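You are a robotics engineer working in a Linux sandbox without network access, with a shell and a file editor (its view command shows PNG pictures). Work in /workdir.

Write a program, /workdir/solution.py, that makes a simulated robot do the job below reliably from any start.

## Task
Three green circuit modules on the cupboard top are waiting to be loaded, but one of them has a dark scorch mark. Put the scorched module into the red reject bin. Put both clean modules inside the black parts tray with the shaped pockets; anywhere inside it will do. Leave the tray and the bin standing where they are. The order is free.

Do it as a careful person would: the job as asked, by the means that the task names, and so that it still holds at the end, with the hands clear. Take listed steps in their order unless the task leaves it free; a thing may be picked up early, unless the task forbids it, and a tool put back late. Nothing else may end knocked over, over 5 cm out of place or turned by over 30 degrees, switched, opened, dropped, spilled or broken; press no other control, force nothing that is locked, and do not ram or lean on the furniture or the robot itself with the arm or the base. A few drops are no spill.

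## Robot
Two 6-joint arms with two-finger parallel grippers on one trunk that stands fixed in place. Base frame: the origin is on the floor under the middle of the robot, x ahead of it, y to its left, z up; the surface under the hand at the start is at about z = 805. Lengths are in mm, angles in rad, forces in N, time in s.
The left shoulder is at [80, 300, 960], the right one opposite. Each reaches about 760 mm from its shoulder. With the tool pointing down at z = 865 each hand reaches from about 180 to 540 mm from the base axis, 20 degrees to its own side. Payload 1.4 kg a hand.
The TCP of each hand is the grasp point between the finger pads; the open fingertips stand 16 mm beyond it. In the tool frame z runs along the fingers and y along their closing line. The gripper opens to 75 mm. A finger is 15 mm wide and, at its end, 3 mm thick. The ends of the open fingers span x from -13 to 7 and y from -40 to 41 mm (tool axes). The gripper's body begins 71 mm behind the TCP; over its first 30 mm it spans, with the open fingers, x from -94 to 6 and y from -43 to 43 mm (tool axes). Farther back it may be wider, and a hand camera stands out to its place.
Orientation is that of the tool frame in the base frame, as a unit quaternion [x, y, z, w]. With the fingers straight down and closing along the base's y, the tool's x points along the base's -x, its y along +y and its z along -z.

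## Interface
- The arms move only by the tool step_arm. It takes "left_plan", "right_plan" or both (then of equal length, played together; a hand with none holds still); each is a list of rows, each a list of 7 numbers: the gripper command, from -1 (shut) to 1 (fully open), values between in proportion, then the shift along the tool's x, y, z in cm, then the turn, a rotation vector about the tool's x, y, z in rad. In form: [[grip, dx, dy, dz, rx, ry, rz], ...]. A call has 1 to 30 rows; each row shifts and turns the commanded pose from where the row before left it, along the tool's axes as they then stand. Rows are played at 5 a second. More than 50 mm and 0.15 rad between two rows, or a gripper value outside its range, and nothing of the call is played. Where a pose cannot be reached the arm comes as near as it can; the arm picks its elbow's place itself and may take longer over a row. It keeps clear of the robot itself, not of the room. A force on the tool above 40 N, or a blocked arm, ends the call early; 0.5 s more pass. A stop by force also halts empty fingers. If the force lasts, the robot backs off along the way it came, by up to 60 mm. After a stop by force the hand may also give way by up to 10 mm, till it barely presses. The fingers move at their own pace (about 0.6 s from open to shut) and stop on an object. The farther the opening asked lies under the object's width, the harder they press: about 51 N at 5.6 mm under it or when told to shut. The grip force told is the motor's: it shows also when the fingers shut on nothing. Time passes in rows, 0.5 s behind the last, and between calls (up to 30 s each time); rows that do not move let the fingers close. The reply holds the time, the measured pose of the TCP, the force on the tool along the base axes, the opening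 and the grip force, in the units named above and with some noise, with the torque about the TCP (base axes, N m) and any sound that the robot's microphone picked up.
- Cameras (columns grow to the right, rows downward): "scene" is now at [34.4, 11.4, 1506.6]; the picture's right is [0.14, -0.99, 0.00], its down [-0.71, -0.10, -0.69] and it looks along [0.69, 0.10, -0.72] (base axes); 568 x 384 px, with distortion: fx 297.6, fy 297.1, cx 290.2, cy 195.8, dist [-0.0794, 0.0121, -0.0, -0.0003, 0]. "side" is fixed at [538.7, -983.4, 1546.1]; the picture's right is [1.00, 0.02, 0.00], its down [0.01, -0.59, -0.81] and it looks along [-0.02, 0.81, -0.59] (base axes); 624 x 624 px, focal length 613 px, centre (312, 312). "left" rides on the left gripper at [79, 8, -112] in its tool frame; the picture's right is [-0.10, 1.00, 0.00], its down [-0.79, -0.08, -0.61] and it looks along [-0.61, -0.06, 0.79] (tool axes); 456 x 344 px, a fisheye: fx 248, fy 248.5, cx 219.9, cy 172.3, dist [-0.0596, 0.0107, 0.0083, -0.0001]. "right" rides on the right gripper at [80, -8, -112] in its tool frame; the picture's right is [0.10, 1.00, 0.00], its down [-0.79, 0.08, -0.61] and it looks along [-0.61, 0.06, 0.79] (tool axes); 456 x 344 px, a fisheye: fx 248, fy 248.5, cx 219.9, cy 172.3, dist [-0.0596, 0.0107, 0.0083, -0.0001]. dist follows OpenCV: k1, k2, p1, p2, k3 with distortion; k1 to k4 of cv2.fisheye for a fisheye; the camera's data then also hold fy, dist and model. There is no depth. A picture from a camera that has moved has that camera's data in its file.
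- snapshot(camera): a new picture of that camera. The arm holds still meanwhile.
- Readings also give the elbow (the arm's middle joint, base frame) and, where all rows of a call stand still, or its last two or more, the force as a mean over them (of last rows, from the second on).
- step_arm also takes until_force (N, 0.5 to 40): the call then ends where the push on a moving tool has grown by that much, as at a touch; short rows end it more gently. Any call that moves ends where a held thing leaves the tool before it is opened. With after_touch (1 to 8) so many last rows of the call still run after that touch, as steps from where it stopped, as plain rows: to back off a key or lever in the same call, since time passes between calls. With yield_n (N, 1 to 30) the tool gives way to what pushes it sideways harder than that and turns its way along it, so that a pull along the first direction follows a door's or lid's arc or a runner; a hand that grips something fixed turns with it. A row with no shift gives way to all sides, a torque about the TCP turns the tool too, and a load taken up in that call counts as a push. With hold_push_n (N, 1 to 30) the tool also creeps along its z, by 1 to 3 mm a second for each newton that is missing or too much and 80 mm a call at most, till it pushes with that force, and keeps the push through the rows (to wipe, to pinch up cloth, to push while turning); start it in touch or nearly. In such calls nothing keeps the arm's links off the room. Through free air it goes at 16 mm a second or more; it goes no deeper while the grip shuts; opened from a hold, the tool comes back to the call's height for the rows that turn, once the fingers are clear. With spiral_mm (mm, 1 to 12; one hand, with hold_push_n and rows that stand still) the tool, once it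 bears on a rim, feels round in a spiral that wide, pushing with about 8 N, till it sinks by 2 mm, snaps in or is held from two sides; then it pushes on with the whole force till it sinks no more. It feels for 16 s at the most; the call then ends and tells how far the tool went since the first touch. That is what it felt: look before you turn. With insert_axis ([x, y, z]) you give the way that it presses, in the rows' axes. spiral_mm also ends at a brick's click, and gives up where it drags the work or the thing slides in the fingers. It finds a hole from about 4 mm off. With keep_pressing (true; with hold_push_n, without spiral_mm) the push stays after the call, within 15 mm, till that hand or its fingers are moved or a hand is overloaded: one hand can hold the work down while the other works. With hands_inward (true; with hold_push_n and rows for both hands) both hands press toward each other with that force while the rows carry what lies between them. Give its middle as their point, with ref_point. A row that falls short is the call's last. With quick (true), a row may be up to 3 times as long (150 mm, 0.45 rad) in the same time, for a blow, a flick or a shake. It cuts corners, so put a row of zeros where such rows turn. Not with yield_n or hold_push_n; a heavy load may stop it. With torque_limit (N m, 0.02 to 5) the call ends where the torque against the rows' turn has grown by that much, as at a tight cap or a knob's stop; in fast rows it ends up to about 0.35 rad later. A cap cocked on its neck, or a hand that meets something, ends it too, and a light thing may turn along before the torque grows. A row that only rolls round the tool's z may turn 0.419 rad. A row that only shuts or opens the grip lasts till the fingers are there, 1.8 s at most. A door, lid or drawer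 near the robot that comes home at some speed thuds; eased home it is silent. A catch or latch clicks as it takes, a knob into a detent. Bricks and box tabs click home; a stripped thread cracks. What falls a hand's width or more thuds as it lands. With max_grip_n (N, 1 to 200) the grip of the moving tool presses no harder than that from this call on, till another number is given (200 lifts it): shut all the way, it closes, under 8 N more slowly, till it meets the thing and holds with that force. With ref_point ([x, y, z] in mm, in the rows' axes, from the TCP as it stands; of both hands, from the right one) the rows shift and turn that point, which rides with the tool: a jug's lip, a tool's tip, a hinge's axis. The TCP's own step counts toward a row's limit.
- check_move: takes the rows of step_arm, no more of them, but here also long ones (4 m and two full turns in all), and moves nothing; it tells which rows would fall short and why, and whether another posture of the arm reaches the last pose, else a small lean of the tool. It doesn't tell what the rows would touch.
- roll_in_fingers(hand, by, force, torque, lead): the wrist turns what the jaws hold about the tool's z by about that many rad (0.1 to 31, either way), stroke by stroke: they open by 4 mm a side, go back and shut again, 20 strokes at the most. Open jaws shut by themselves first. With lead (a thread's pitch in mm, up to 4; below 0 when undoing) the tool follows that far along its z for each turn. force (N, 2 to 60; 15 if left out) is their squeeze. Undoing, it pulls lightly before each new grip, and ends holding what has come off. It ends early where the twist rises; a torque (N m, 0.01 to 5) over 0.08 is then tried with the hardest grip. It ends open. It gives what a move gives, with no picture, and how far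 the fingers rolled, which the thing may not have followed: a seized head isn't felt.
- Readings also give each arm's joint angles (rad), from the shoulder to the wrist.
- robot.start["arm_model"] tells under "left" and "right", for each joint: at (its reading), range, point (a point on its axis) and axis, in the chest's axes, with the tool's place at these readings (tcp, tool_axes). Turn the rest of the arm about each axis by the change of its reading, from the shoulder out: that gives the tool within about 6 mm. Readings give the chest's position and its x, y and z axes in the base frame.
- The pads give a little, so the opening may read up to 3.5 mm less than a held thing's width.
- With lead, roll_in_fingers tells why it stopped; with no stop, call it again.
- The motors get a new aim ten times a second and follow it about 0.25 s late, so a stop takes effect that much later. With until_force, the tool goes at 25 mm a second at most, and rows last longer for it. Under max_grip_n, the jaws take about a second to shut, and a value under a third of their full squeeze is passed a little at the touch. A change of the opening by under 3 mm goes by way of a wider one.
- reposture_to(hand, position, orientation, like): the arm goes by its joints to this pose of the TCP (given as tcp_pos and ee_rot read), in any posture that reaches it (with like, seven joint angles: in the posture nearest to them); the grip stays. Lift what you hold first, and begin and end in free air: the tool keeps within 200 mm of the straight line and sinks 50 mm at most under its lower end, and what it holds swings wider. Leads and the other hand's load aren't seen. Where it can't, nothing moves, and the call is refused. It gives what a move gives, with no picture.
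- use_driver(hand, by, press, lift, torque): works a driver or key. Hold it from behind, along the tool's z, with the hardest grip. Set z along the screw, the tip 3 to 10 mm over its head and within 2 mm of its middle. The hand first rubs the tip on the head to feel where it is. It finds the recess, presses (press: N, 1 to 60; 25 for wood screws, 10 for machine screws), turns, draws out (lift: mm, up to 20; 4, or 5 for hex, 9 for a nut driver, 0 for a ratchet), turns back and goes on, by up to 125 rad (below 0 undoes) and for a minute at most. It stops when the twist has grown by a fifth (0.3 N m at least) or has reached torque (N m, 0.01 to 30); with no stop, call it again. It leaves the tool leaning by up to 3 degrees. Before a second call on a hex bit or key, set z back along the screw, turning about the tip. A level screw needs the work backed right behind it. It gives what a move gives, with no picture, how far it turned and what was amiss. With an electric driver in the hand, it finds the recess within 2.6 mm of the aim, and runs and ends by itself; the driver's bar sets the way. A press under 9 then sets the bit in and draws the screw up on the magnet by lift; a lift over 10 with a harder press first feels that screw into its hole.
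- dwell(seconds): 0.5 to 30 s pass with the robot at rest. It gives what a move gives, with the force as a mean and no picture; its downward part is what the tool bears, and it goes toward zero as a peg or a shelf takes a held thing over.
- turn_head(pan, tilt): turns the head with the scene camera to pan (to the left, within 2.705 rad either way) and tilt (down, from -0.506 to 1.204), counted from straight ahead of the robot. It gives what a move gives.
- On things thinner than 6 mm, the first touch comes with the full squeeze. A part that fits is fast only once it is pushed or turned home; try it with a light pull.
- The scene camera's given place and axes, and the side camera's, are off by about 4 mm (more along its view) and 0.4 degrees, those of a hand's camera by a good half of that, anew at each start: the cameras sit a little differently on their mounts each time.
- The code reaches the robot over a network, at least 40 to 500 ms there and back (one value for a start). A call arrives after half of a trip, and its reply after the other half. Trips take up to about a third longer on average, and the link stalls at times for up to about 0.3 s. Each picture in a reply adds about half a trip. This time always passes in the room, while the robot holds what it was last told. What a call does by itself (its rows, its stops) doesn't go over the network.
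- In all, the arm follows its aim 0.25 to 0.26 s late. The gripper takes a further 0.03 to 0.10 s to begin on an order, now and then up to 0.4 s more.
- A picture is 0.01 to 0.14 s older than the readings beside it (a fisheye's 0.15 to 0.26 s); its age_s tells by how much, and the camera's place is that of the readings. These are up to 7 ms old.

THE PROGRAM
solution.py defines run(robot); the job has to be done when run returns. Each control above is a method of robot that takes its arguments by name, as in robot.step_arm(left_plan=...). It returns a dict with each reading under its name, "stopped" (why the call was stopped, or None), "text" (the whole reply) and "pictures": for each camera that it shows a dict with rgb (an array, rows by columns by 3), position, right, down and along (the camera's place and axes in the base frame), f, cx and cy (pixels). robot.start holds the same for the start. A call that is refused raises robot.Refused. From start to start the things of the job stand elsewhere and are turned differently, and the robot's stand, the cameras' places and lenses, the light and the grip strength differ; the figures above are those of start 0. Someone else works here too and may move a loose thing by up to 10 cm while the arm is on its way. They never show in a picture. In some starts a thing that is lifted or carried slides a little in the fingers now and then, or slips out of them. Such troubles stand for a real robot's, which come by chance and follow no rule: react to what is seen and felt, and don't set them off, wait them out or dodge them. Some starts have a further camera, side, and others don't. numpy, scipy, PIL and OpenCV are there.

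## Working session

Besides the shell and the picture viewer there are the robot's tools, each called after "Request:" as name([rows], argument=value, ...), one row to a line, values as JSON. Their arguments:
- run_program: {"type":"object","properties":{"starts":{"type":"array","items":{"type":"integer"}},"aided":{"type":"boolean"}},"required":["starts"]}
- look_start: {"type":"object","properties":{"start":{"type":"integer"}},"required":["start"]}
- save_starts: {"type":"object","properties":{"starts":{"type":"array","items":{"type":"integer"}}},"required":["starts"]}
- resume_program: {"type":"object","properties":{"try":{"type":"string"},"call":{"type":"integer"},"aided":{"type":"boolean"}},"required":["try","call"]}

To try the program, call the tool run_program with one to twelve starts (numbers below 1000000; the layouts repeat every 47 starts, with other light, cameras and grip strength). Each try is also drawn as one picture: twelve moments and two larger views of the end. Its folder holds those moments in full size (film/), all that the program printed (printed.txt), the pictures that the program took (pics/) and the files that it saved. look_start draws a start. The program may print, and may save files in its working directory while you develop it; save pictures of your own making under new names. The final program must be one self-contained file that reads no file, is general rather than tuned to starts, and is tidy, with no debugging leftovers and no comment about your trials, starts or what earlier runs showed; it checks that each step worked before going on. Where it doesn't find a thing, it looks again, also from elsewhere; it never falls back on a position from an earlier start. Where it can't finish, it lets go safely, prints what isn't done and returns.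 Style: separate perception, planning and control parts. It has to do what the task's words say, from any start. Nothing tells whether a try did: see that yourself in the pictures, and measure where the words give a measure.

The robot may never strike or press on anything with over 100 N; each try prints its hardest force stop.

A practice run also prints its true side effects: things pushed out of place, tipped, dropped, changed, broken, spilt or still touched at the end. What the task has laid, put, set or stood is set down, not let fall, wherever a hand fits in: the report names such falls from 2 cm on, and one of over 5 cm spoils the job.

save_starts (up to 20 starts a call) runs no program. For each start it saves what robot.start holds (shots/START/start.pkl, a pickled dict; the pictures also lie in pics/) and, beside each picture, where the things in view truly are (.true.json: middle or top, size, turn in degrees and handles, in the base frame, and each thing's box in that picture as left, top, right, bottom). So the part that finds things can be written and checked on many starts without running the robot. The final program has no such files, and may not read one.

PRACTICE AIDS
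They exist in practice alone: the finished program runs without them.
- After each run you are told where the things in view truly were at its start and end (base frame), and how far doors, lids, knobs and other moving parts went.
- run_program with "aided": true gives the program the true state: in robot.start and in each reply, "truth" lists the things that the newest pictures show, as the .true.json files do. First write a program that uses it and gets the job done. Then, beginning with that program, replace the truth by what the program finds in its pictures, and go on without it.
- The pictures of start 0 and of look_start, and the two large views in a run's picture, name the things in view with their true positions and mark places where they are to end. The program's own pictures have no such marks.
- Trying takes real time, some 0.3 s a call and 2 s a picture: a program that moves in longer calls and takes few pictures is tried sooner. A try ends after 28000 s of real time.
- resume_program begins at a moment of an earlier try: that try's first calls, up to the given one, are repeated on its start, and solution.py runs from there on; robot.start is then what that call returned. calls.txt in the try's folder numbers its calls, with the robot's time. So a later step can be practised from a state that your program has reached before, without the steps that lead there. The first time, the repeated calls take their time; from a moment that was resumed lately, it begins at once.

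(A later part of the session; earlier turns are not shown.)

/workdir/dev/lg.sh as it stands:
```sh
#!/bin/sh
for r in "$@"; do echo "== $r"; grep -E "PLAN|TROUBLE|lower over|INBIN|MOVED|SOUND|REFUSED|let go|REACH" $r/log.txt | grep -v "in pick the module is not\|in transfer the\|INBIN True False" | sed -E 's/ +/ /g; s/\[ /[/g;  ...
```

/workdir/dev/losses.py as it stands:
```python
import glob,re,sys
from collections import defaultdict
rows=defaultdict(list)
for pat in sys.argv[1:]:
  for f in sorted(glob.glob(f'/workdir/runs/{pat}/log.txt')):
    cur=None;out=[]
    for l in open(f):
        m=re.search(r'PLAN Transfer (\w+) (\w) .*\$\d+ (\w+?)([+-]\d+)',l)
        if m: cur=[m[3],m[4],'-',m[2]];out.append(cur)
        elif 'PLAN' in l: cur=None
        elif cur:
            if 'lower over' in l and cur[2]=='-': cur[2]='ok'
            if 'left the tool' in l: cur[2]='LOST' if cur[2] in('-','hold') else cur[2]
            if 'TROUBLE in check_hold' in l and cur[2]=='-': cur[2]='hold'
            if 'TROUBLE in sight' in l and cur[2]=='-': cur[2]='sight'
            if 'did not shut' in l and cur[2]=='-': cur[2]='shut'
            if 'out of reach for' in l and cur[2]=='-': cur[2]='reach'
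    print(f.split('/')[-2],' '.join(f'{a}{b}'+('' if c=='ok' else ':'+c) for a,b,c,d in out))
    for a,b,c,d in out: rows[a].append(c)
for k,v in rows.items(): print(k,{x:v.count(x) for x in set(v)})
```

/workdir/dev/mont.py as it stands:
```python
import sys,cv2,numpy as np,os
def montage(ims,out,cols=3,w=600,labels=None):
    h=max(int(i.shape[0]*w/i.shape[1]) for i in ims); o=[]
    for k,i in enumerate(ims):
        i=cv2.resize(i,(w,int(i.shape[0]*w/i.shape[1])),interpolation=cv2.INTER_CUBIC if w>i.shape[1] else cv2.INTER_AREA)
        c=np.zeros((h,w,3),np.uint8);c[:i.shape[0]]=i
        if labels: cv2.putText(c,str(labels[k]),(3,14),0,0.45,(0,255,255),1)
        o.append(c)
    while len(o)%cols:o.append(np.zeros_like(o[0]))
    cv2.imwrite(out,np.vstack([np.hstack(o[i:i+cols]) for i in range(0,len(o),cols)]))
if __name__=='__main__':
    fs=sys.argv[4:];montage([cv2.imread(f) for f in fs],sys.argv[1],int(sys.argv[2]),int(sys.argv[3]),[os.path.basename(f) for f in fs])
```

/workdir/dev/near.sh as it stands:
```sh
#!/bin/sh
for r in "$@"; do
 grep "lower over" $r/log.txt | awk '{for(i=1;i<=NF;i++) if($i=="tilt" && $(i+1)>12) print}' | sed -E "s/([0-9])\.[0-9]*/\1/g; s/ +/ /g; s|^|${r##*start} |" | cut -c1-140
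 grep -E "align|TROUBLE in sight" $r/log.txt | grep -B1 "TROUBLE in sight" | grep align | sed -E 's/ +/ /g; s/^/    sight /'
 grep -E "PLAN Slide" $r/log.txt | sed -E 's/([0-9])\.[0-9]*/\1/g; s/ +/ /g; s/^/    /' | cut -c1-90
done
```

Request:
run_program(starts=[59,60,61,62,63,64,65,66,67,68,69,70], aided=true)

```text
start 59: the program ran to its end; ended at 262 s after 152 calls; force stops 0; side effects: none; picture: runs/037_start59/film.png
truly, at the start (base frame, mm): scorched control module middle [383.0, -136.0, 820.0], turned 93.0 degrees; red reject bin middle [695.0, -226.0, 867.0], turned -168.0 degrees; control module middle [456.0, 39.0, 820.0], turned 147.0 degrees; high parts tray middle [595.0, 413.0, 847.0], turned 40.0 degrees; control module middle [693.0, -1.0, 820.0], turned -165.0 degrees
truly, at the end (base frame, mm): scorched control module middle [704.0, -209.0, 824.0], turned -179.0 degrees; red reject bin middle [696.0, -226.0, 867.0], turned -168.0 degrees; control module middle [510.0, 435.0, 886.0], turned 156.0 degrees; high parts tray middle [595.0, 413.0, 847.0], turned 40.0 degrees; control module middle [628.0, 349.0, 886.0], turned 169.0 degrees
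Looking again: the module is not where it was seen.
All three modules are sorted.

start 60: the program ran to its end; ended at 252 s after 160 calls; force stops 0; side effects: none; picture: runs/037_start60/film.png
truly, at the start (base frame, mm): scorched control module middle [407.0, -98.0, 820.0], turned -162.0 degrees; red reject bin middle [716.0, -123.0, 867.0], turned 9.0 degrees; control module middle [356.0, 80.0, 820.0], turned -81.0 degrees; high parts tray middle [600.0, 505.0, 847.0], turned 120.0 degrees; control module middle [606.0, 113.0, 820.0], turned -59.0 degrees
truly, at the end (base frame, mm): scorched control module middle [706.0, -148.0, 824.0], turned -180.0 degrees; red reject bin middle [716.0, -123.0, 867.0], turned 9.0 degrees; control module middle [546.0, 468.0, 886.0], turned 58.0 degrees; high parts tray middle [600.0, 505.0, 847.0], turned 120.0 degrees; control module middle [590.0, 572.0, 886.0], turned 61.0 degrees
truly, parts that move: middle stock cupboard door turns from 0 (shut) to 88 (open) degrees: 0 at the start, 0 to 0 on the way, 0 at the end
All three modules are sorted.

start 61: the program ran to its end; ended at 290 s after 181 calls; force stops 0; side effects: none; picture: runs/037_start61/film.png
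truly, at the start (base frame, mm): scorched control module middle [424.0, -122.0, 820.0], turned -80.0 degrees; red reject bin middle [775.0, -77.0, 867.0], turned -152.0 degrees; control module middle [388.0, 106.0, 820.0], turned 85.0 degrees; high parts tray middle [627.0, 383.0, 847.0], turned 1.0 degrees; control module middle [560.0, 52.0, 820.0], turned 20.0 degrees
truly, at the end (base frame, mm): scorched control module middle [709.0, -7.0, 846.0], turned -152.0 degrees; red reject bin middle [775.0, -77.0, 867.0], turned -152.0 degrees; control module middle [536.0, 303.0, 886.0], turned 138.0 degrees; high parts tray middle [627.0, 383.0, 847.0], turned 1.0 degrees; control module middle [607.0, 440.0, 886.0], turned 50.0 degrees
truly, parts that move: middle stock cupboard door turns from 0 (shut) to 88 (open) degrees: 0 at the start, 0 to 0 on the way, 0 at the end
All three modules are sorted.

start 62: the program ran to its end; ended at 591 s after 348 calls; force stops 0; side effects: none; picture: runs/037_start62/film.png
truly, at the start (base frame, mm): scorched control module middle [391.0, -288.0, 820.0], turned 54.0 degrees; red reject bin middle [549.0, -469.0, 867.0], turned -88.0 degrees; control module middle [369.0, -120.0, 820.0], turned -110.0 degrees; high parts tray middle [597.0, 214.0, 847.0], turned -89.0 degrees; control module middle [569.0, -161.0, 820.0], turned 57.0 degrees
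truly, at the end (base frame, mm): scorched control module middle [523.0, -472.0, 824.0], turned -89.0 degrees; red reject bin middle [549.0, -469.0, 867.0], turned -88.0 degrees; control module middle [542.0, 237.0, 886.0], turned 50.0 degrees; high parts tray middle [597.0, 214.0, 847.0], turned -89.0 degrees; control module middle [676.0, 273.0, 886.0], turned 27.0 degrees
Looking again: the module hangs too far out of the fingers.
Looking again: the left arm stopped: stopped in row 20 (left hand): the held thing left the tool; the commanded pose is now the measured one.
Looking again: the right arm stopped: stopped in row 9 (right hand): the held thing left the tool; the commanded pose is now the measured one.
All three modules are sorted.

start 63: the program ran to its end; ended at 348 s after 199 calls; force stops 0; side effects: none; picture: runs/037_start63/film.png
truly, at the start (base frame, mm): scorched control module middle [382.0, -316.0, 820.0], turned 73.0 degrees; red reject bin middle [636.0, -318.0, 867.0], turned 23.0 degrees; control module middle [386.0, -183.0, 820.0], turned 178.0 degrees; high parts tray middle [545.0, 297.0, 847.0], turned -67.0 degrees; control module middle [646.0, -111.0, 820.0], turned 77.0 degrees
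truly, at the end (base frame, mm): scorched control module middle [633.0, -293.0, 824.0], turned -161.0 degrees; red reject bin middle [636.0, -318.0, 867.0], turned 23.0 degrees; control module middle [479.0, 289.0, 886.0], turned 159.0 degrees; high parts tray middle [545.0, 297.0, 847.0], turned -67.0 degrees; control module middle [587.0, 387.0, 886.0], turned 53.0 degrees
truly, parts that move: right stock cupboard door turns from 0 (shut) to 88 (open) degrees: 0 at the start, 0 to 0 on the way, 0 at the end
All three modules are sorted.

start 64: the program ran to its end; ended at 245 s after 164 calls; force stops 0; side effects: none; picture: runs/037_start64/film.png
truly, at the start (base frame, mm): scorched control module middle [418.0, -467.0, 820.0], turned -149.0 degrees; red reject bin middle [680.0, -501.0, 867.0], turned -108.0 degrees; control module middle [411.0, -321.0, 820.0], turned 65.0 degrees; high parts tray middle [543.0, 145.0, 847.0], turned 52.0 degrees; control module middle [641.0, -274.0, 820.0], turned -95.0 degrees
truly, at the end (base frame, mm): scorched control module middle [653.0, -498.0, 824.0], turned -127.0 degrees; red reject bin middle [680.0, -501.0, 867.0], turned -108.0 degrees; control module middle [498.0, 97.0, 886.0], turned 86.0 degrees; high parts tray middle [543.0, 145.0, 847.0], turned 52.0 degrees; control module middle [515.0, 235.0, 886.0], turned 109.0 degrees
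truly, parts that move: right stock cupboard door turns from 0 (shut) to 88 (open) degrees: 0 at the start, 0 to 0 on the way, 0 at the end
All three modules are sorted.

start 65: the program ran to its end; ended at 283 s after 166 calls; force stops 0; side effects: none; picture: runs/037_start65/film.png
truly, at the start (base frame, mm): scorched control module middle [399.0, -321.0, 820.0], turned 3.0 degrees; red reject bin middle [682.0, -294.0, 867.0], turned 177.0 degrees; control module middle [406.0, -184.0, 820.0], turned 6.0 degrees; high parts tray middle [479.0, 208.0, 847.0], turned -90.0 degrees; control module middle [547.0, -89.0, 820.0], turned 177.0 degrees
truly, at the end (base frame, mm): scorched control module middle [667.0, -273.0, 824.0], turned 170.0 degrees; red reject bin middle [682.0, -294.0, 867.0], turned 177.0 degrees; control module middle [441.0, 259.0, 886.0], turned 49.0 degrees; high parts tray middle [479.0, 208.0, 847.0], turned -90.0 degrees; control module middle [433.0, 101.0, 886.0], turned -123.0 degrees
truly, parts that move: right stock cupboard door turns from 0 (shut) to 88 (open) degrees: 0 at the start, 0 to 0 on the way, 0 at the end
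All three modules are sorted.

start 66: the program ran to its end; ended at 236 s after 168 calls; force stops 0; side effects: none; picture: runs/037_start66/film.png
truly, at the start (base frame, mm): scorched control module middle [369.0, -381.0, 820.0], turned -89.0 degrees; red reject bin middle [806.0, -372.0, 867.0], turned -170.0 degrees; control module middle [437.0, -149.0, 820.0], turned 121.0 degrees; high parts tray middle [583.0, 282.0, 847.0], turned -134.0 degrees; control module middle [637.0, -158.0, 820.0], turned -76.0 degrees
truly, at the end (base frame, mm): scorched control module middle [795.0, -343.0, 824.0], turned -81.0 degrees; red reject bin middle [806.0, -372.0, 867.0], turned -170.0 degrees; control module middle [534.0, 303.0, 886.0], turned -177.0 degrees; high parts tray middle [583.0, 282.0, 847.0], turned -135.0 degrees; control module middle [670.0, 336.0, 886.0], turned 7.0 degrees
truly, parts that move: right stock cupboard door turns from 0 (shut) to 88 (open) degrees: 0 at the start, 0 to 0 on the way, 0 at the end
All three modules are sorted.

start 67: the program ran to its end; ended at 242 s after 173 calls; force stops 0; side effects: none; picture: runs/037_start67/film.png
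truly, at the start (base frame, mm): scorched control module middle [463.0, -404.0, 820.0], turned 157.0 degrees; red reject bin middle [646.0, -470.0, 867.0], turned -161.0 degrees; control module middle [453.0, -208.0, 820.0], turned 126.0 degrees; high parts tray middle [606.0, 215.0, 847.0], turned 46.0 degrees; control module middle [620.0, -224.0, 820.0], turned 38.0 degrees
truly, at the end (base frame, mm): scorched control module middle [636.0, -448.0, 824.0], turned -165.0 degrees; red reject bin middle [646.0, -470.0, 867.0], turned -161.0 degrees; control module middle [514.0, 246.0, 886.0], turned 93.0 degrees; high parts tray middle [606.0, 215.0, 847.0], turned 46.0 degrees; control module middle [575.0, 127.0, 886.0], turned 49.0 degrees
Looking again: the module is out of reach for this grasp.
All three modules are sorted.

start 68: the program ran to its end; ended at 319 s after 185 calls; force stops 0; side effects: none; picture: runs/037_start68/film.png
truly, at the start (base frame, mm): scorched control module middle [433.0, -142.0, 820.0], turned 177.0 degrees; red reject bin middle [660.0, -184.0, 867.0], turned 3.0 degrees; control module middle [412.0, 5.0, 820.0], turned 13.0 degrees; high parts tray middle [517.0, 371.0, 847.0], turned 69.0 degrees; control module middle [658.0, -2.0, 820.0], turned -92.0 degrees
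truly, at the end (base frame, mm): scorched control module middle [652.0, -189.0, 824.0], turned 178.0 degrees; red reject bin middle [660.0, -184.0, 867.0], turned 3.0 degrees; control module middle [445.0, 364.0, 886.0], turned 114.0 degrees; high parts tray middle [517.0, 371.0, 847.0], turned 69.0 degrees; control module middle [541.0, 249.0, 886.0], turned -158.0 degrees
All three modules are sorted.

start 69: the program ran to its end; ended at 213 s after 137 calls; force stops 0; side effects: none; picture: runs/037_start69/film.png
truly, at the start (base frame, mm): scorched control module middle [363.0, -63.0, 820.0], turned -85.0 degrees; red reject bin middle [678.0, -174.0, 867.0], turned -161.0 degrees; control module middle [377.0, 105.0, 820.0], turned -88.0 degrees; high parts tray middle [537.0, 425.0, 847.0], turned -107.0 degrees; control module middle [633.0, 73.0, 820.0], turned -2.0 degrees
truly, at the end (base frame, mm): scorched control module middle [680.0, -149.0, 824.0], turned -174.0 degrees; red reject bin middle [679.0, -174.0, 867.0], turned -161.0 degrees; control module middle [450.0, 398.0, 886.0], turned 119.0 degrees; high parts tray middle [537.0, 425.0, 847.0], turned -107.0 degrees; control module middle [610.0, 448.0, 886.0], turned 28.0 degrees
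Looking again: the module is not where it was seen.
All three modules are sorted.

start 70: the program ran to its end; ended at 338 s after 246 calls; force stops 0; side effects: none; picture: runs/037_start70/film.png
truly, at the start (base frame, mm): scorched control module middle [545.0, -234.0, 820.0], turned -110.0 degrees; red reject bin middle [763.0, -243.0, 867.0], turned 121.0 degrees; control module middle [449.0, -63.0, 820.0], turned -88.0 degrees; high parts tray middle [570.0, 258.0, 847.0], turned 174.0 degrees; control module middle [587.0, -49.0, 820.0], turned 179.0 degrees
truly, at the end (base frame, mm): scorched control module middle [753.0, -257.0, 824.0], turned -160.0 degrees; red reject bin middle [764.0, -251.0, 867.0], turned 124.0 degrees; control module middle [509.0, 273.0, 886.0], turned 128.0 degrees; high parts tray middle [570.0, 258.0, 847.0], turned 174.0 degrees; control module middle [627.0, 195.0, 886.0], turned 133.0 degrees
All three modules are sorted.
```

```bash
cd /workdir; python3 dev/losses.py '037*' | head -12; dev/near.sh runs/037_*
```

```text
037_start59 pinchM-12:sight pinchM-25 pinch2+12 pinch2+42
037_start60 pinch+12 pinchE+0 endA+42 pinch+34
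037_start61 pinch2+12 pinch+0 endA-25 pinch+34
037_start62 pinch2+12 pinch+12 pinch-12 pinch+12 pinch2+42 pinch2+42:LOST pinch+24:LOST pinch+12 pinch+34
037_start63 pinch2+0 pinch2+0 pinch2+12 endB+34 pinch+24
037_start64 pinch+34 pinch2+0 endA+42 pinch2+0
037_start65 pinch+0 pinchM+0 pinch+34 pinch2+42
037_start66 endA-12 pinch2+34 endA+42 pinch+42
037_start67 pinch2+42:reach pinch2+0 pinch2+24 pinch2+24 pinch+42
037_start68 pinch+0 pinchM+12 pinch2+34 pinch2+24
037_start69 pinch2+0:sight pinch2-12 pinch+0 pinch+34
037_start70 pinch2+12 pinch2+24 endA+24 pinchM+0 pinch2+34 pinch2+42
59 [51] lower over 6 pred [ 705 -212 863] yaw -173 tilt 70 low 817 true ([696, -208, 855], -171, 69, [809, 900])
    sight [14] align m0.11 s0.85 [-36.8 1.9 -43.6 1.4 -8.1 8.7]
    [97] PLAN Slide right c [ 690 -7 805 -165] $65 [-164 44 0 ] press [-44 62 -63] [ 2 -16
60 [77] lower over 14 pred [ 702 -140 876] yaw -171 tilt 50 low 823 true ([696, -144, 862], -161, 49, [809, 916])
61 [126] lower over 12 pred [739 -22 880] yaw -118 tilt 102 low 824 true ([732, -21, 866], -125, 100, [806, 927])
62 [125] lower over -9 pred [ 525 -470 833] yaw -88 tilt 24 low 796 true ([522, -465, 839], -89, 20, [809, 869])
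63 [45] lower over -1 pred [ 622 -295 843] yaw -159 tilt 33 low 807 true ([625, -297, 845], -160, 31, [809, 880])
64 [78] lower over 5 pred [ 647 -512 873] yaw -122 tilt 46 low 814 true ([642, -501, 869], -111, 46, [809, 928])
65 [77] lower over 8 pred [ 668 -268 853] yaw 175 tilt 36 low 816 true ([662, -273, 846], 175, 34, [807, 885])
66 [44] lower over 15 pred [ 784 -326 895] yaw -70 tilt 77 low 825 true ([772, -322, 879], -88, 77, [809, 950])
67 [127] lower over -3 pred [ 642 -451 839 ] yaw -166 tilt 15 low 806 true ([634, -447, 836], -164, 10, [809, 863])
68 [77] lower over 0 pred [ 656 -188 840] yaw -180 tilt 21 low 811 true ([652, -188, 838], -178, 20, [809, 866])
    [87] PLAN Slide right c [663 0 805 -92] $60 [-170 0 0] press [-48 -60 -64] [-6 -1 18]
    [99] PLAN Slide left c [670 2 805 -92] $67 [-170 0 0] press [-61 -36 -69] [ 7 -17 18]
69 [50] lower over 0 pred [ 688 -142 865] yaw -153 tilt 66 low 809 true ([699, -142, 866], -139, 63, [809, 923])
    sight [11] align m0.08 s0.80 [ 3.7 -3.1 -34.6 -12.2 -4.3 -6. ]
70 [162] lower over 11 pred [ 738 -265 880] yaw -160 tilt 57 low 821 true ([735, -264, 871], -145, 58, [809, 932])
```

```bash
cd /workdir && dev/lg.sh runs/037_start62; ls runs/037_start61/film | tail -1; python3 dev/mont.py view/a.png 2 600 runs/037_start61/film/11* $(ls runs/037_start61/pics/*right.png | tail -1)
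```

```text
== runs/037_start62
[8] right c [368 -122 805 -110 ] $30 pinch2+12 [354 -125 805 -41]
[37] lower over 0.051720976448564215 pred [353 -126 818] yaw -41 tilt 1 low 801 true ([353, -126, 820], -42, 0, [805, 835])
[45] left c [352 -128 805 -41] $6 pinch+12 None
[78] lower over -3.1486357990576153 pred [547 255 884 ] yaw 50 tilt 2 low 867 true ([542, 236, 886], 50, 1, [871, 902])
[85] right S [391 -289 805 54] $11 pinch-12 None
[125] lower over -9.464199105010835 pred [525 -470 833] yaw -88 tilt 24 low 796 true ([522, -465, 839], -89, 20, [809, 869])
[131] INBIN True True
[135] right c [565 -163 805 58] $47 pinch+12 [401 -194 805 92]
[168] lower over -7.2841787837973015 pred [403 -193 812] yaw 92 tilt 1 low 797 true ([406, -192, 820], 92, 0, [805, 835])
[176] left c [404 -194 805 92] $21 pinch2+42 None
[192] TROUBLE in pick the module hangs too far out of the fingers
[202] lower over -1.1478895380837457 pred [410 -203 819] yaw 93 tilt 3 low 802 true ([411, -201, 820], 93, 1, [805, 836])
[205] let go
[210] left c [410 -202 805 93] $28 pinch2+42 None
[229] TROUBLE in follow the left arm stopped: stopped in row 20 (left hand): the held thing left the tool; the commanded pose is now the measured one
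[233] let go
[237] right c [562 -72 805 83] $51 pinch+24 [469 -159 805 -14]
[260] TROUBLE in follow the right arm stopped: stopped in row 9 (right hand): the held thing left the tool; the commanded pose is now the measured one
[264] let go
[268] right c [524 -90 805 74] $47 pinch+12 [469 -159 805 -14]
[300] lower over -3.2706007876317926 pred [469 -159 816] yaw -14 tilt 0 low 801 true ([471, -154, 820], -15, 0, [805, 835])
[307] left c [470 -155 805 -14] $22 pinch+34 None
[341] lower over 0.3484541756120052 pred [677 287 887 ] yaw 27 tilt 1 low 871 true ([676, 273, 887], 27, 1, [870, 904])
[348] none
11_290s.png
```

View /workdir/view/a.png

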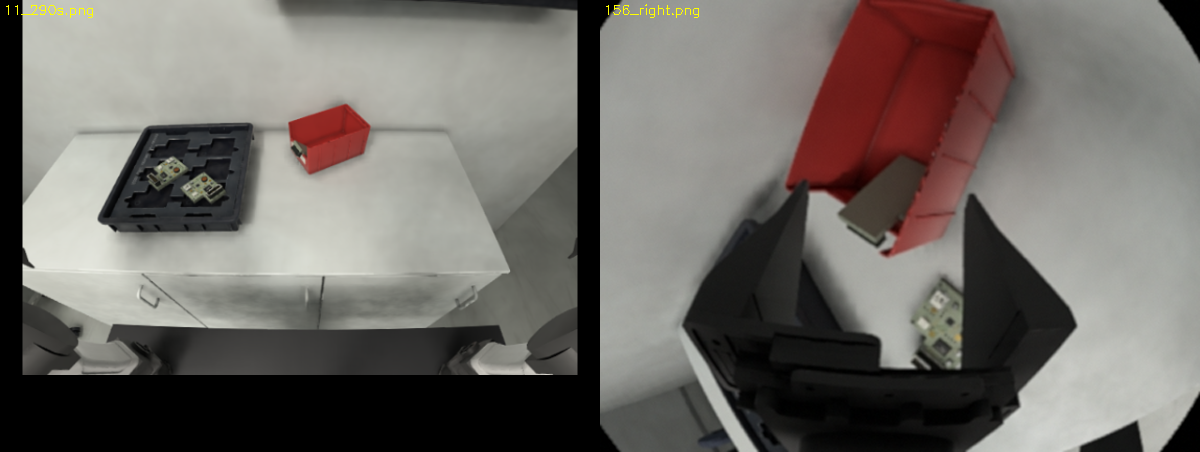

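```bash
cd /workdir && wc -l src/*.py && cat src/a_head.py src/b_shapes.py
```

```text
  116 src/a_head.py
   89 src/b_shapes.py
  483 src/c_perception.py
  529 src/d_planning.py
  273 src/e_control.py
  167 src/f_job.py
 1657 total
"""Sort three circuit modules: the scorched one into the red bin, the clean ones into the tray.

Lengths are in mm and angles in rad. A pose is a 4x4 matrix, in the base frame unless
stated otherwise. The parts of the file: geometry, shapes, perception, planning, control
and the job itself.
"""
from collections import Counter
from contextlib import suppress
from dataclasses import dataclass, replace
from itertools import chain, product

import cv2
import numpy as np
from scipy.optimize import minimize
from scipy.spatial import ConvexHull
from scipy.spatial.transform import Rotation

# ======================================================================================
# Geometry
# ======================================================================================


def pose(rotation, position):
    """Pose, or stack of poses, from rotation matrices and positions."""
    rotation, position = np.asarray(rotation, float), np.asarray(position, float)
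    out = np.zeros(np.broadcast_shapes(rotation.shape[:-2], position.shape[:-1]) + (4, 4))
    out[..., :3, :3], out[..., :3, 3], out[..., 3, 3] = rotation, position, 1
    return out


def about(axis, angle):
    """Rotation matrices about the axis 'x', 'y' or 'z'."""
    i = "xyz".index(axis)
    j, k = (i + 1) % 3, (i + 2) % 3
    out = np.zeros(np.shape(angle) + (3, 3))
    out[..., i, i] = 1
    out[..., j, j] = out[..., k, k] = np.cos(angle)
    out[..., k, j], out[..., j, k] = np.sin(angle), -np.sin(angle)
    return out


def from_vector(vector):
    return Rotation.from_rotvec(vector).as_matrix()


def to_vector(rotation):
    return Rotation.from_matrix(rotation).as_rotvec()


def inverse(frame):
    return np.linalg.inv(frame)


def apply(frame, points):
    """Points given in a frame (or in each of a stack of frames), seen from outside it."""
    origin = frame[:3, 3] if frame.ndim == 2 else frame[..., None, :3, 3]
    return np.asarray(points, float) @ np.swapaxes(frame[..., :3, :3], -1, -2) + origin


def shifted(frame, shift):
    return pose(frame[..., :3, :3], frame[..., :3, 3] + np.asarray(shift, float))


def raised(frame, height):
    return shifted(frame, np.multiply.outer(height, [0, 0, 1]))


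def standing(x, y, z, yaw):
    """Level pose."""
    return pose(about("z", yaw), np.stack(np.broadcast_arrays(x, y, z), -1))


def yaw_of(frame):
    return np.arctan2(frame[..., 1, 0] - frame[..., 0, 1], frame[..., 0, 0] + frame[..., 1, 1])


def gap(a, b):
    """Distance and angle between two poses."""
    step = inverse(a) @ b
    return np.linalg.norm(step[:3, 3]), np.linalg.norm(to_vector(step[:3, :3]))


def line(a, b, step=25.0, turn=0.1):
    """Evenly spaced poses on the straight way from a (left out) to b."""
    distance, angle = gap(a, b)
    count = int(max(1, np.ceil(distance / step), np.ceil(angle / turn)))
    share = np.arange(1, count + 1)[:, None] / count
    spin = from_vector(share * to_vector(b[:3, :3] @ a[:3, :3].T))
    return pose(spin @ a[:3, :3], a[:3, 3] + share * (b[:3, 3] - a[:3, 3]))


def rectangle(x0, x1, y0, y1):
    return np.array([(x0, y0), (x1, y0), (x1, y1), (x0, y1)], float)


def disc(x, y, radius):
    angle = np.linspace(0, 2 * np.pi, 12, endpoint=False)
    return np.stack([x + radius * np.cos(angle), y + radius * np.sin(angle)], -1)


def prism(outline, *heights):
    """Corners of an outline repeated at each of the heights."""
    return np.array([(x, y, z) for z in heights for x, y in outline], float)


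def box_corners(box):
    return prism(rectangle(*box[:4]), *box[4:])


def along_edges(corners, spacing=16.0):
    """Points all round a closed polygon."""
    return np.concatenate([
        np.linspace(a, b, int(np.ceil(np.linalg.norm(b - a) / spacing)), endpoint=False)
        for a, b in zip(corners, np.roll(corners, -1, 0))])


# ======================================================================================
# Shapes. Each thing's frame lies in the middle of its foot; a box is x0, x1, y0, y1, z0, z1.
# ======================================================================================

TABLE_Z = 805.0

# A module is an L-shaped board, too wide for the gripper except at the tab with the connector.
BOARD_TOP = 10.0
BOARD, TAB = (-43, 43, -56, 18, 0, BOARD_TOP), (-43, 11, 18, 56, 0, BOARD_TOP)
CONNECTOR = (-39.5, 7.8, 36.3, 52.7, BOARD_TOP, 29.7)
MODULE_BOXES = (BOARD, TAB, CONNECTOR)
MODULE_POINTS = np.concatenate([along_edges(prism(rectangle(*box[:4]), z))
                                for box in MODULE_BOXES for z in box[4:]])
MODULE_MIDDLE = np.array([-4.0, -3.0, 7.0])
# The two ways it lies on a level surface: on its plain back, or propped on its connector.
FACE_UP, FACE_DOWN = np.eye(4), pose(about("x", np.radians(169)), (0, 0, 22.3))

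TABLE_COLOUR, TRAY_COLOUR = (185, 187, 190), (48, 50, 56)
GREEN, DULL_GREEN, EDGE = (150, 163, 135), (115, 124, 103), (80, 90, 72)
BLACK, GREY, WHITE = (35, 35, 36), (85, 87, 92), (232, 232, 228)
COPPER, GOLD, SINGED, CHARRED = (145, 72, 30), (130, 105, 45), (100, 82, 55), (50, 46, 45)

RESISTOR_ROWS = (((-36, -46.4), (-8.6, -46.4), 7), ((-19.8, -3.8), (-4.5, -3.8), 4),
                 ((22.6, -14.1), (38, -14.1), 4), ((-9.6, -28.2), (-9.6, -38.4), 3),
                 ((14.5, -20.2), (14.5, -30.3), 3), ((14.5, 5.1), (14.5, 0.1), 2))
# Outline, foot height, top height, top colour, side colour; in the order of drawing.
FRONT, BACK = ([(rectangle(*BOARD[:4]), foot, top, EDGE, EDGE),
                (rectangle(*TAB[:4]), foot, top, colour, EDGE),
                (rectangle(*BOARD[:4]), top, top, colour, EDGE)]
               for foot, top, colour in ((0, 10, GREEN), (10, 0, DULL_GREEN)))
BACK = [(rectangle(*CONNECTOR[:4]), 29.7, 10, BLACK, BLACK), *BACK]
SCORCH_MARK = (
    [(disc(x, y, r), 10, 10, SINGED, SINGED)
     for x, y, r in ((-12, -19, 19), (-14, 1, 16), (1, 7, 11), (11, -14, 11))]
    + [(disc(x, y, r), 10, 10, CHARRED, CHARRED)
       for x, y, r in ((-11, -17, 15), (-12, -1, 13), (5, -14, 8))])
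CLEAN_PADS = [(disc(x, y, 4), 10, 10, GOLD, GOLD) for x, y in ((-18.8, -11.8), (9.5, 8.3))]
COMPONENTS = (
    [(disc(x, y, 2.7), 10, 10, GREY, GREY) for x, y in ((-39, -52), (39, -52), (39, 13), (6, 31))]
    + [(disc(x, y, 4), 10, 10, GOLD, GOLD) for x, y in ((-35.3, -10.8), (26.7, -19.7))]
    + [(rectangle(x - 1.3, x + 1.3, y - 0.9, y + 0.9), 10, 10, BLACK, BLACK)
       for first, last, count in RESISTOR_ROWS for x, y in np.linspace(first, last, count)]
    + [(rectangle(-3, 6, -26.7, -17.7), 10, 11, BLACK, BLACK),
       (rectangle(-23, -0.5, 4.5, 20.3), 10, 13, BLACK, BLACK),
       (rectangle(-19, -5, 10, 17), 13, 13, GREY, GREY),
       (rectangle(19.6, 33.6, -3.8, 8.3), 10, 14, WHITE, GREEN),
       (rectangle(18.2, 38.2, -46.8, -24.8), 10, 14.5, GREY, GREY),
       (rectangle(20.4, 36.0, -45.0, -26.6), 14.5, 14.5, WHITE, WHITE),
       (rectangle(22.5, 34.0, -43.0, -33.5), 14.5, 14.5, (150, 150, 148), WHITE),
       (disc(-26.2, -26.2, 10), 10, 14.5, BLACK, BLACK),
       (disc(-26.2, -26.2, 7.6), 15, 15, COPPER, COPPER)]
    + [(disc(x, y, 4.3), 10, 16, GREY, BLACK) for x, y in ((-32, 22.5), (-33, 2.3), (8, -43.5))]
    + [(rectangle(-40, 8.3, 32.5, 36.3), 10, 11, (200, 200, 198), GREY),
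       (rectangle(*CONNECTOR[:4]), *CONNECTOR[4:], WHITE, BLACK),
       (rectangle(-37.2, 5.5, 38.4, 50.6), 29.7, 29.7, (25, 24, 20), BLACK)])
# Bare board inside the scorch mark, and bare board away from it.
MARK_SPOTS = prism([(-13, 0), (-8, -9), (-13, -8), (-3, -11), (5, -13), (-20, 0)], BOARD_TOP)
PLAIN_SPOTS = prism([(25, -9), (34, -9), (20, 13), (-20, -52), (-5, -52), (12, -36)], BOARD_TOP)
INNER_SPOTS = prism([(-30, -43), (30, -43), (30, 5), (-30, 5), (0, -19), (-28, 43), (-4, 43)],
                    BOARD_TOP)

BIN_FLOOR, BIN_RIM = 4.0, 125.0
BIN_WALLS = ((-73, -69, -116, 116, 0, BIN_RIM), (69, 73, -116, 116, 0, BIN_RIM),
             (-73, 73, 107, 116, 0, BIN_RIM), (-73, 73, -116, -110, 0, 69),
             (-73, -62, -116, -110, 0, BIN_RIM), (62, 73, -116, -110, 0, BIN_RIM))
BIN_BOTTOM = (-73, 73, -116, 116, 0, BIN_FLOOR)
BIN_INSIDE = np.array([69.0, 108.0])

# The tray is so nearly square that its walls are given room for either quarter turn.
TRAY_DECK, TRAY_RIM, TRAY_INSIDE, TRAY_OUTSIDE = 66.0, 84.0, 180.0, 208.0
TRAY_BODY = (-200, 200, -190, 190, 0, TRAY_DECK)
TRAY_WALLS = ((-208, -180, -208, 208, 0, TRAY_RIM), (180, 208, -208, 208, 0, TRAY_RIM),
              (-208, 208, -208, -180, 0, TRAY_RIM), (-208, 208, 180, 208, 0, TRAY_RIM))
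TRAY_OUTLINE = np.concatenate([disc(x, y, 22) for x, y in rectangle(-188, 188, -178, 178)])

FULL_OPENING = 75.0
FINGERTIPS, HAND_CAMERA = (0, 0, 16), (80, 0, -112)
CLEAR_SIGHT = np.array([-0.28, 0, 0.96])     # where that camera sees past the fingers
PALM = (-94, 9, -60, 60, -130, -64)
# Cuts through a finger in the tool frame: z, least x, greatest x, thickness.
FINGER_CUTS = ((16, -7, 7, 3), (2, -15, 7, 4), (-12, -23, 7, 6), (-26, -33, 7, 10),
               (-40, -47, 7, 16), (-54, -68, 7, 22), (-68, -92, 7, 24))


def finger_outline(opening, side):
    return np.array([(x, side * (opening / 2 + y), z) for z, x0, x1, thickness in FINGER_CUTS
                     for x in (x0, x1) for y in (0, thickness)])
```

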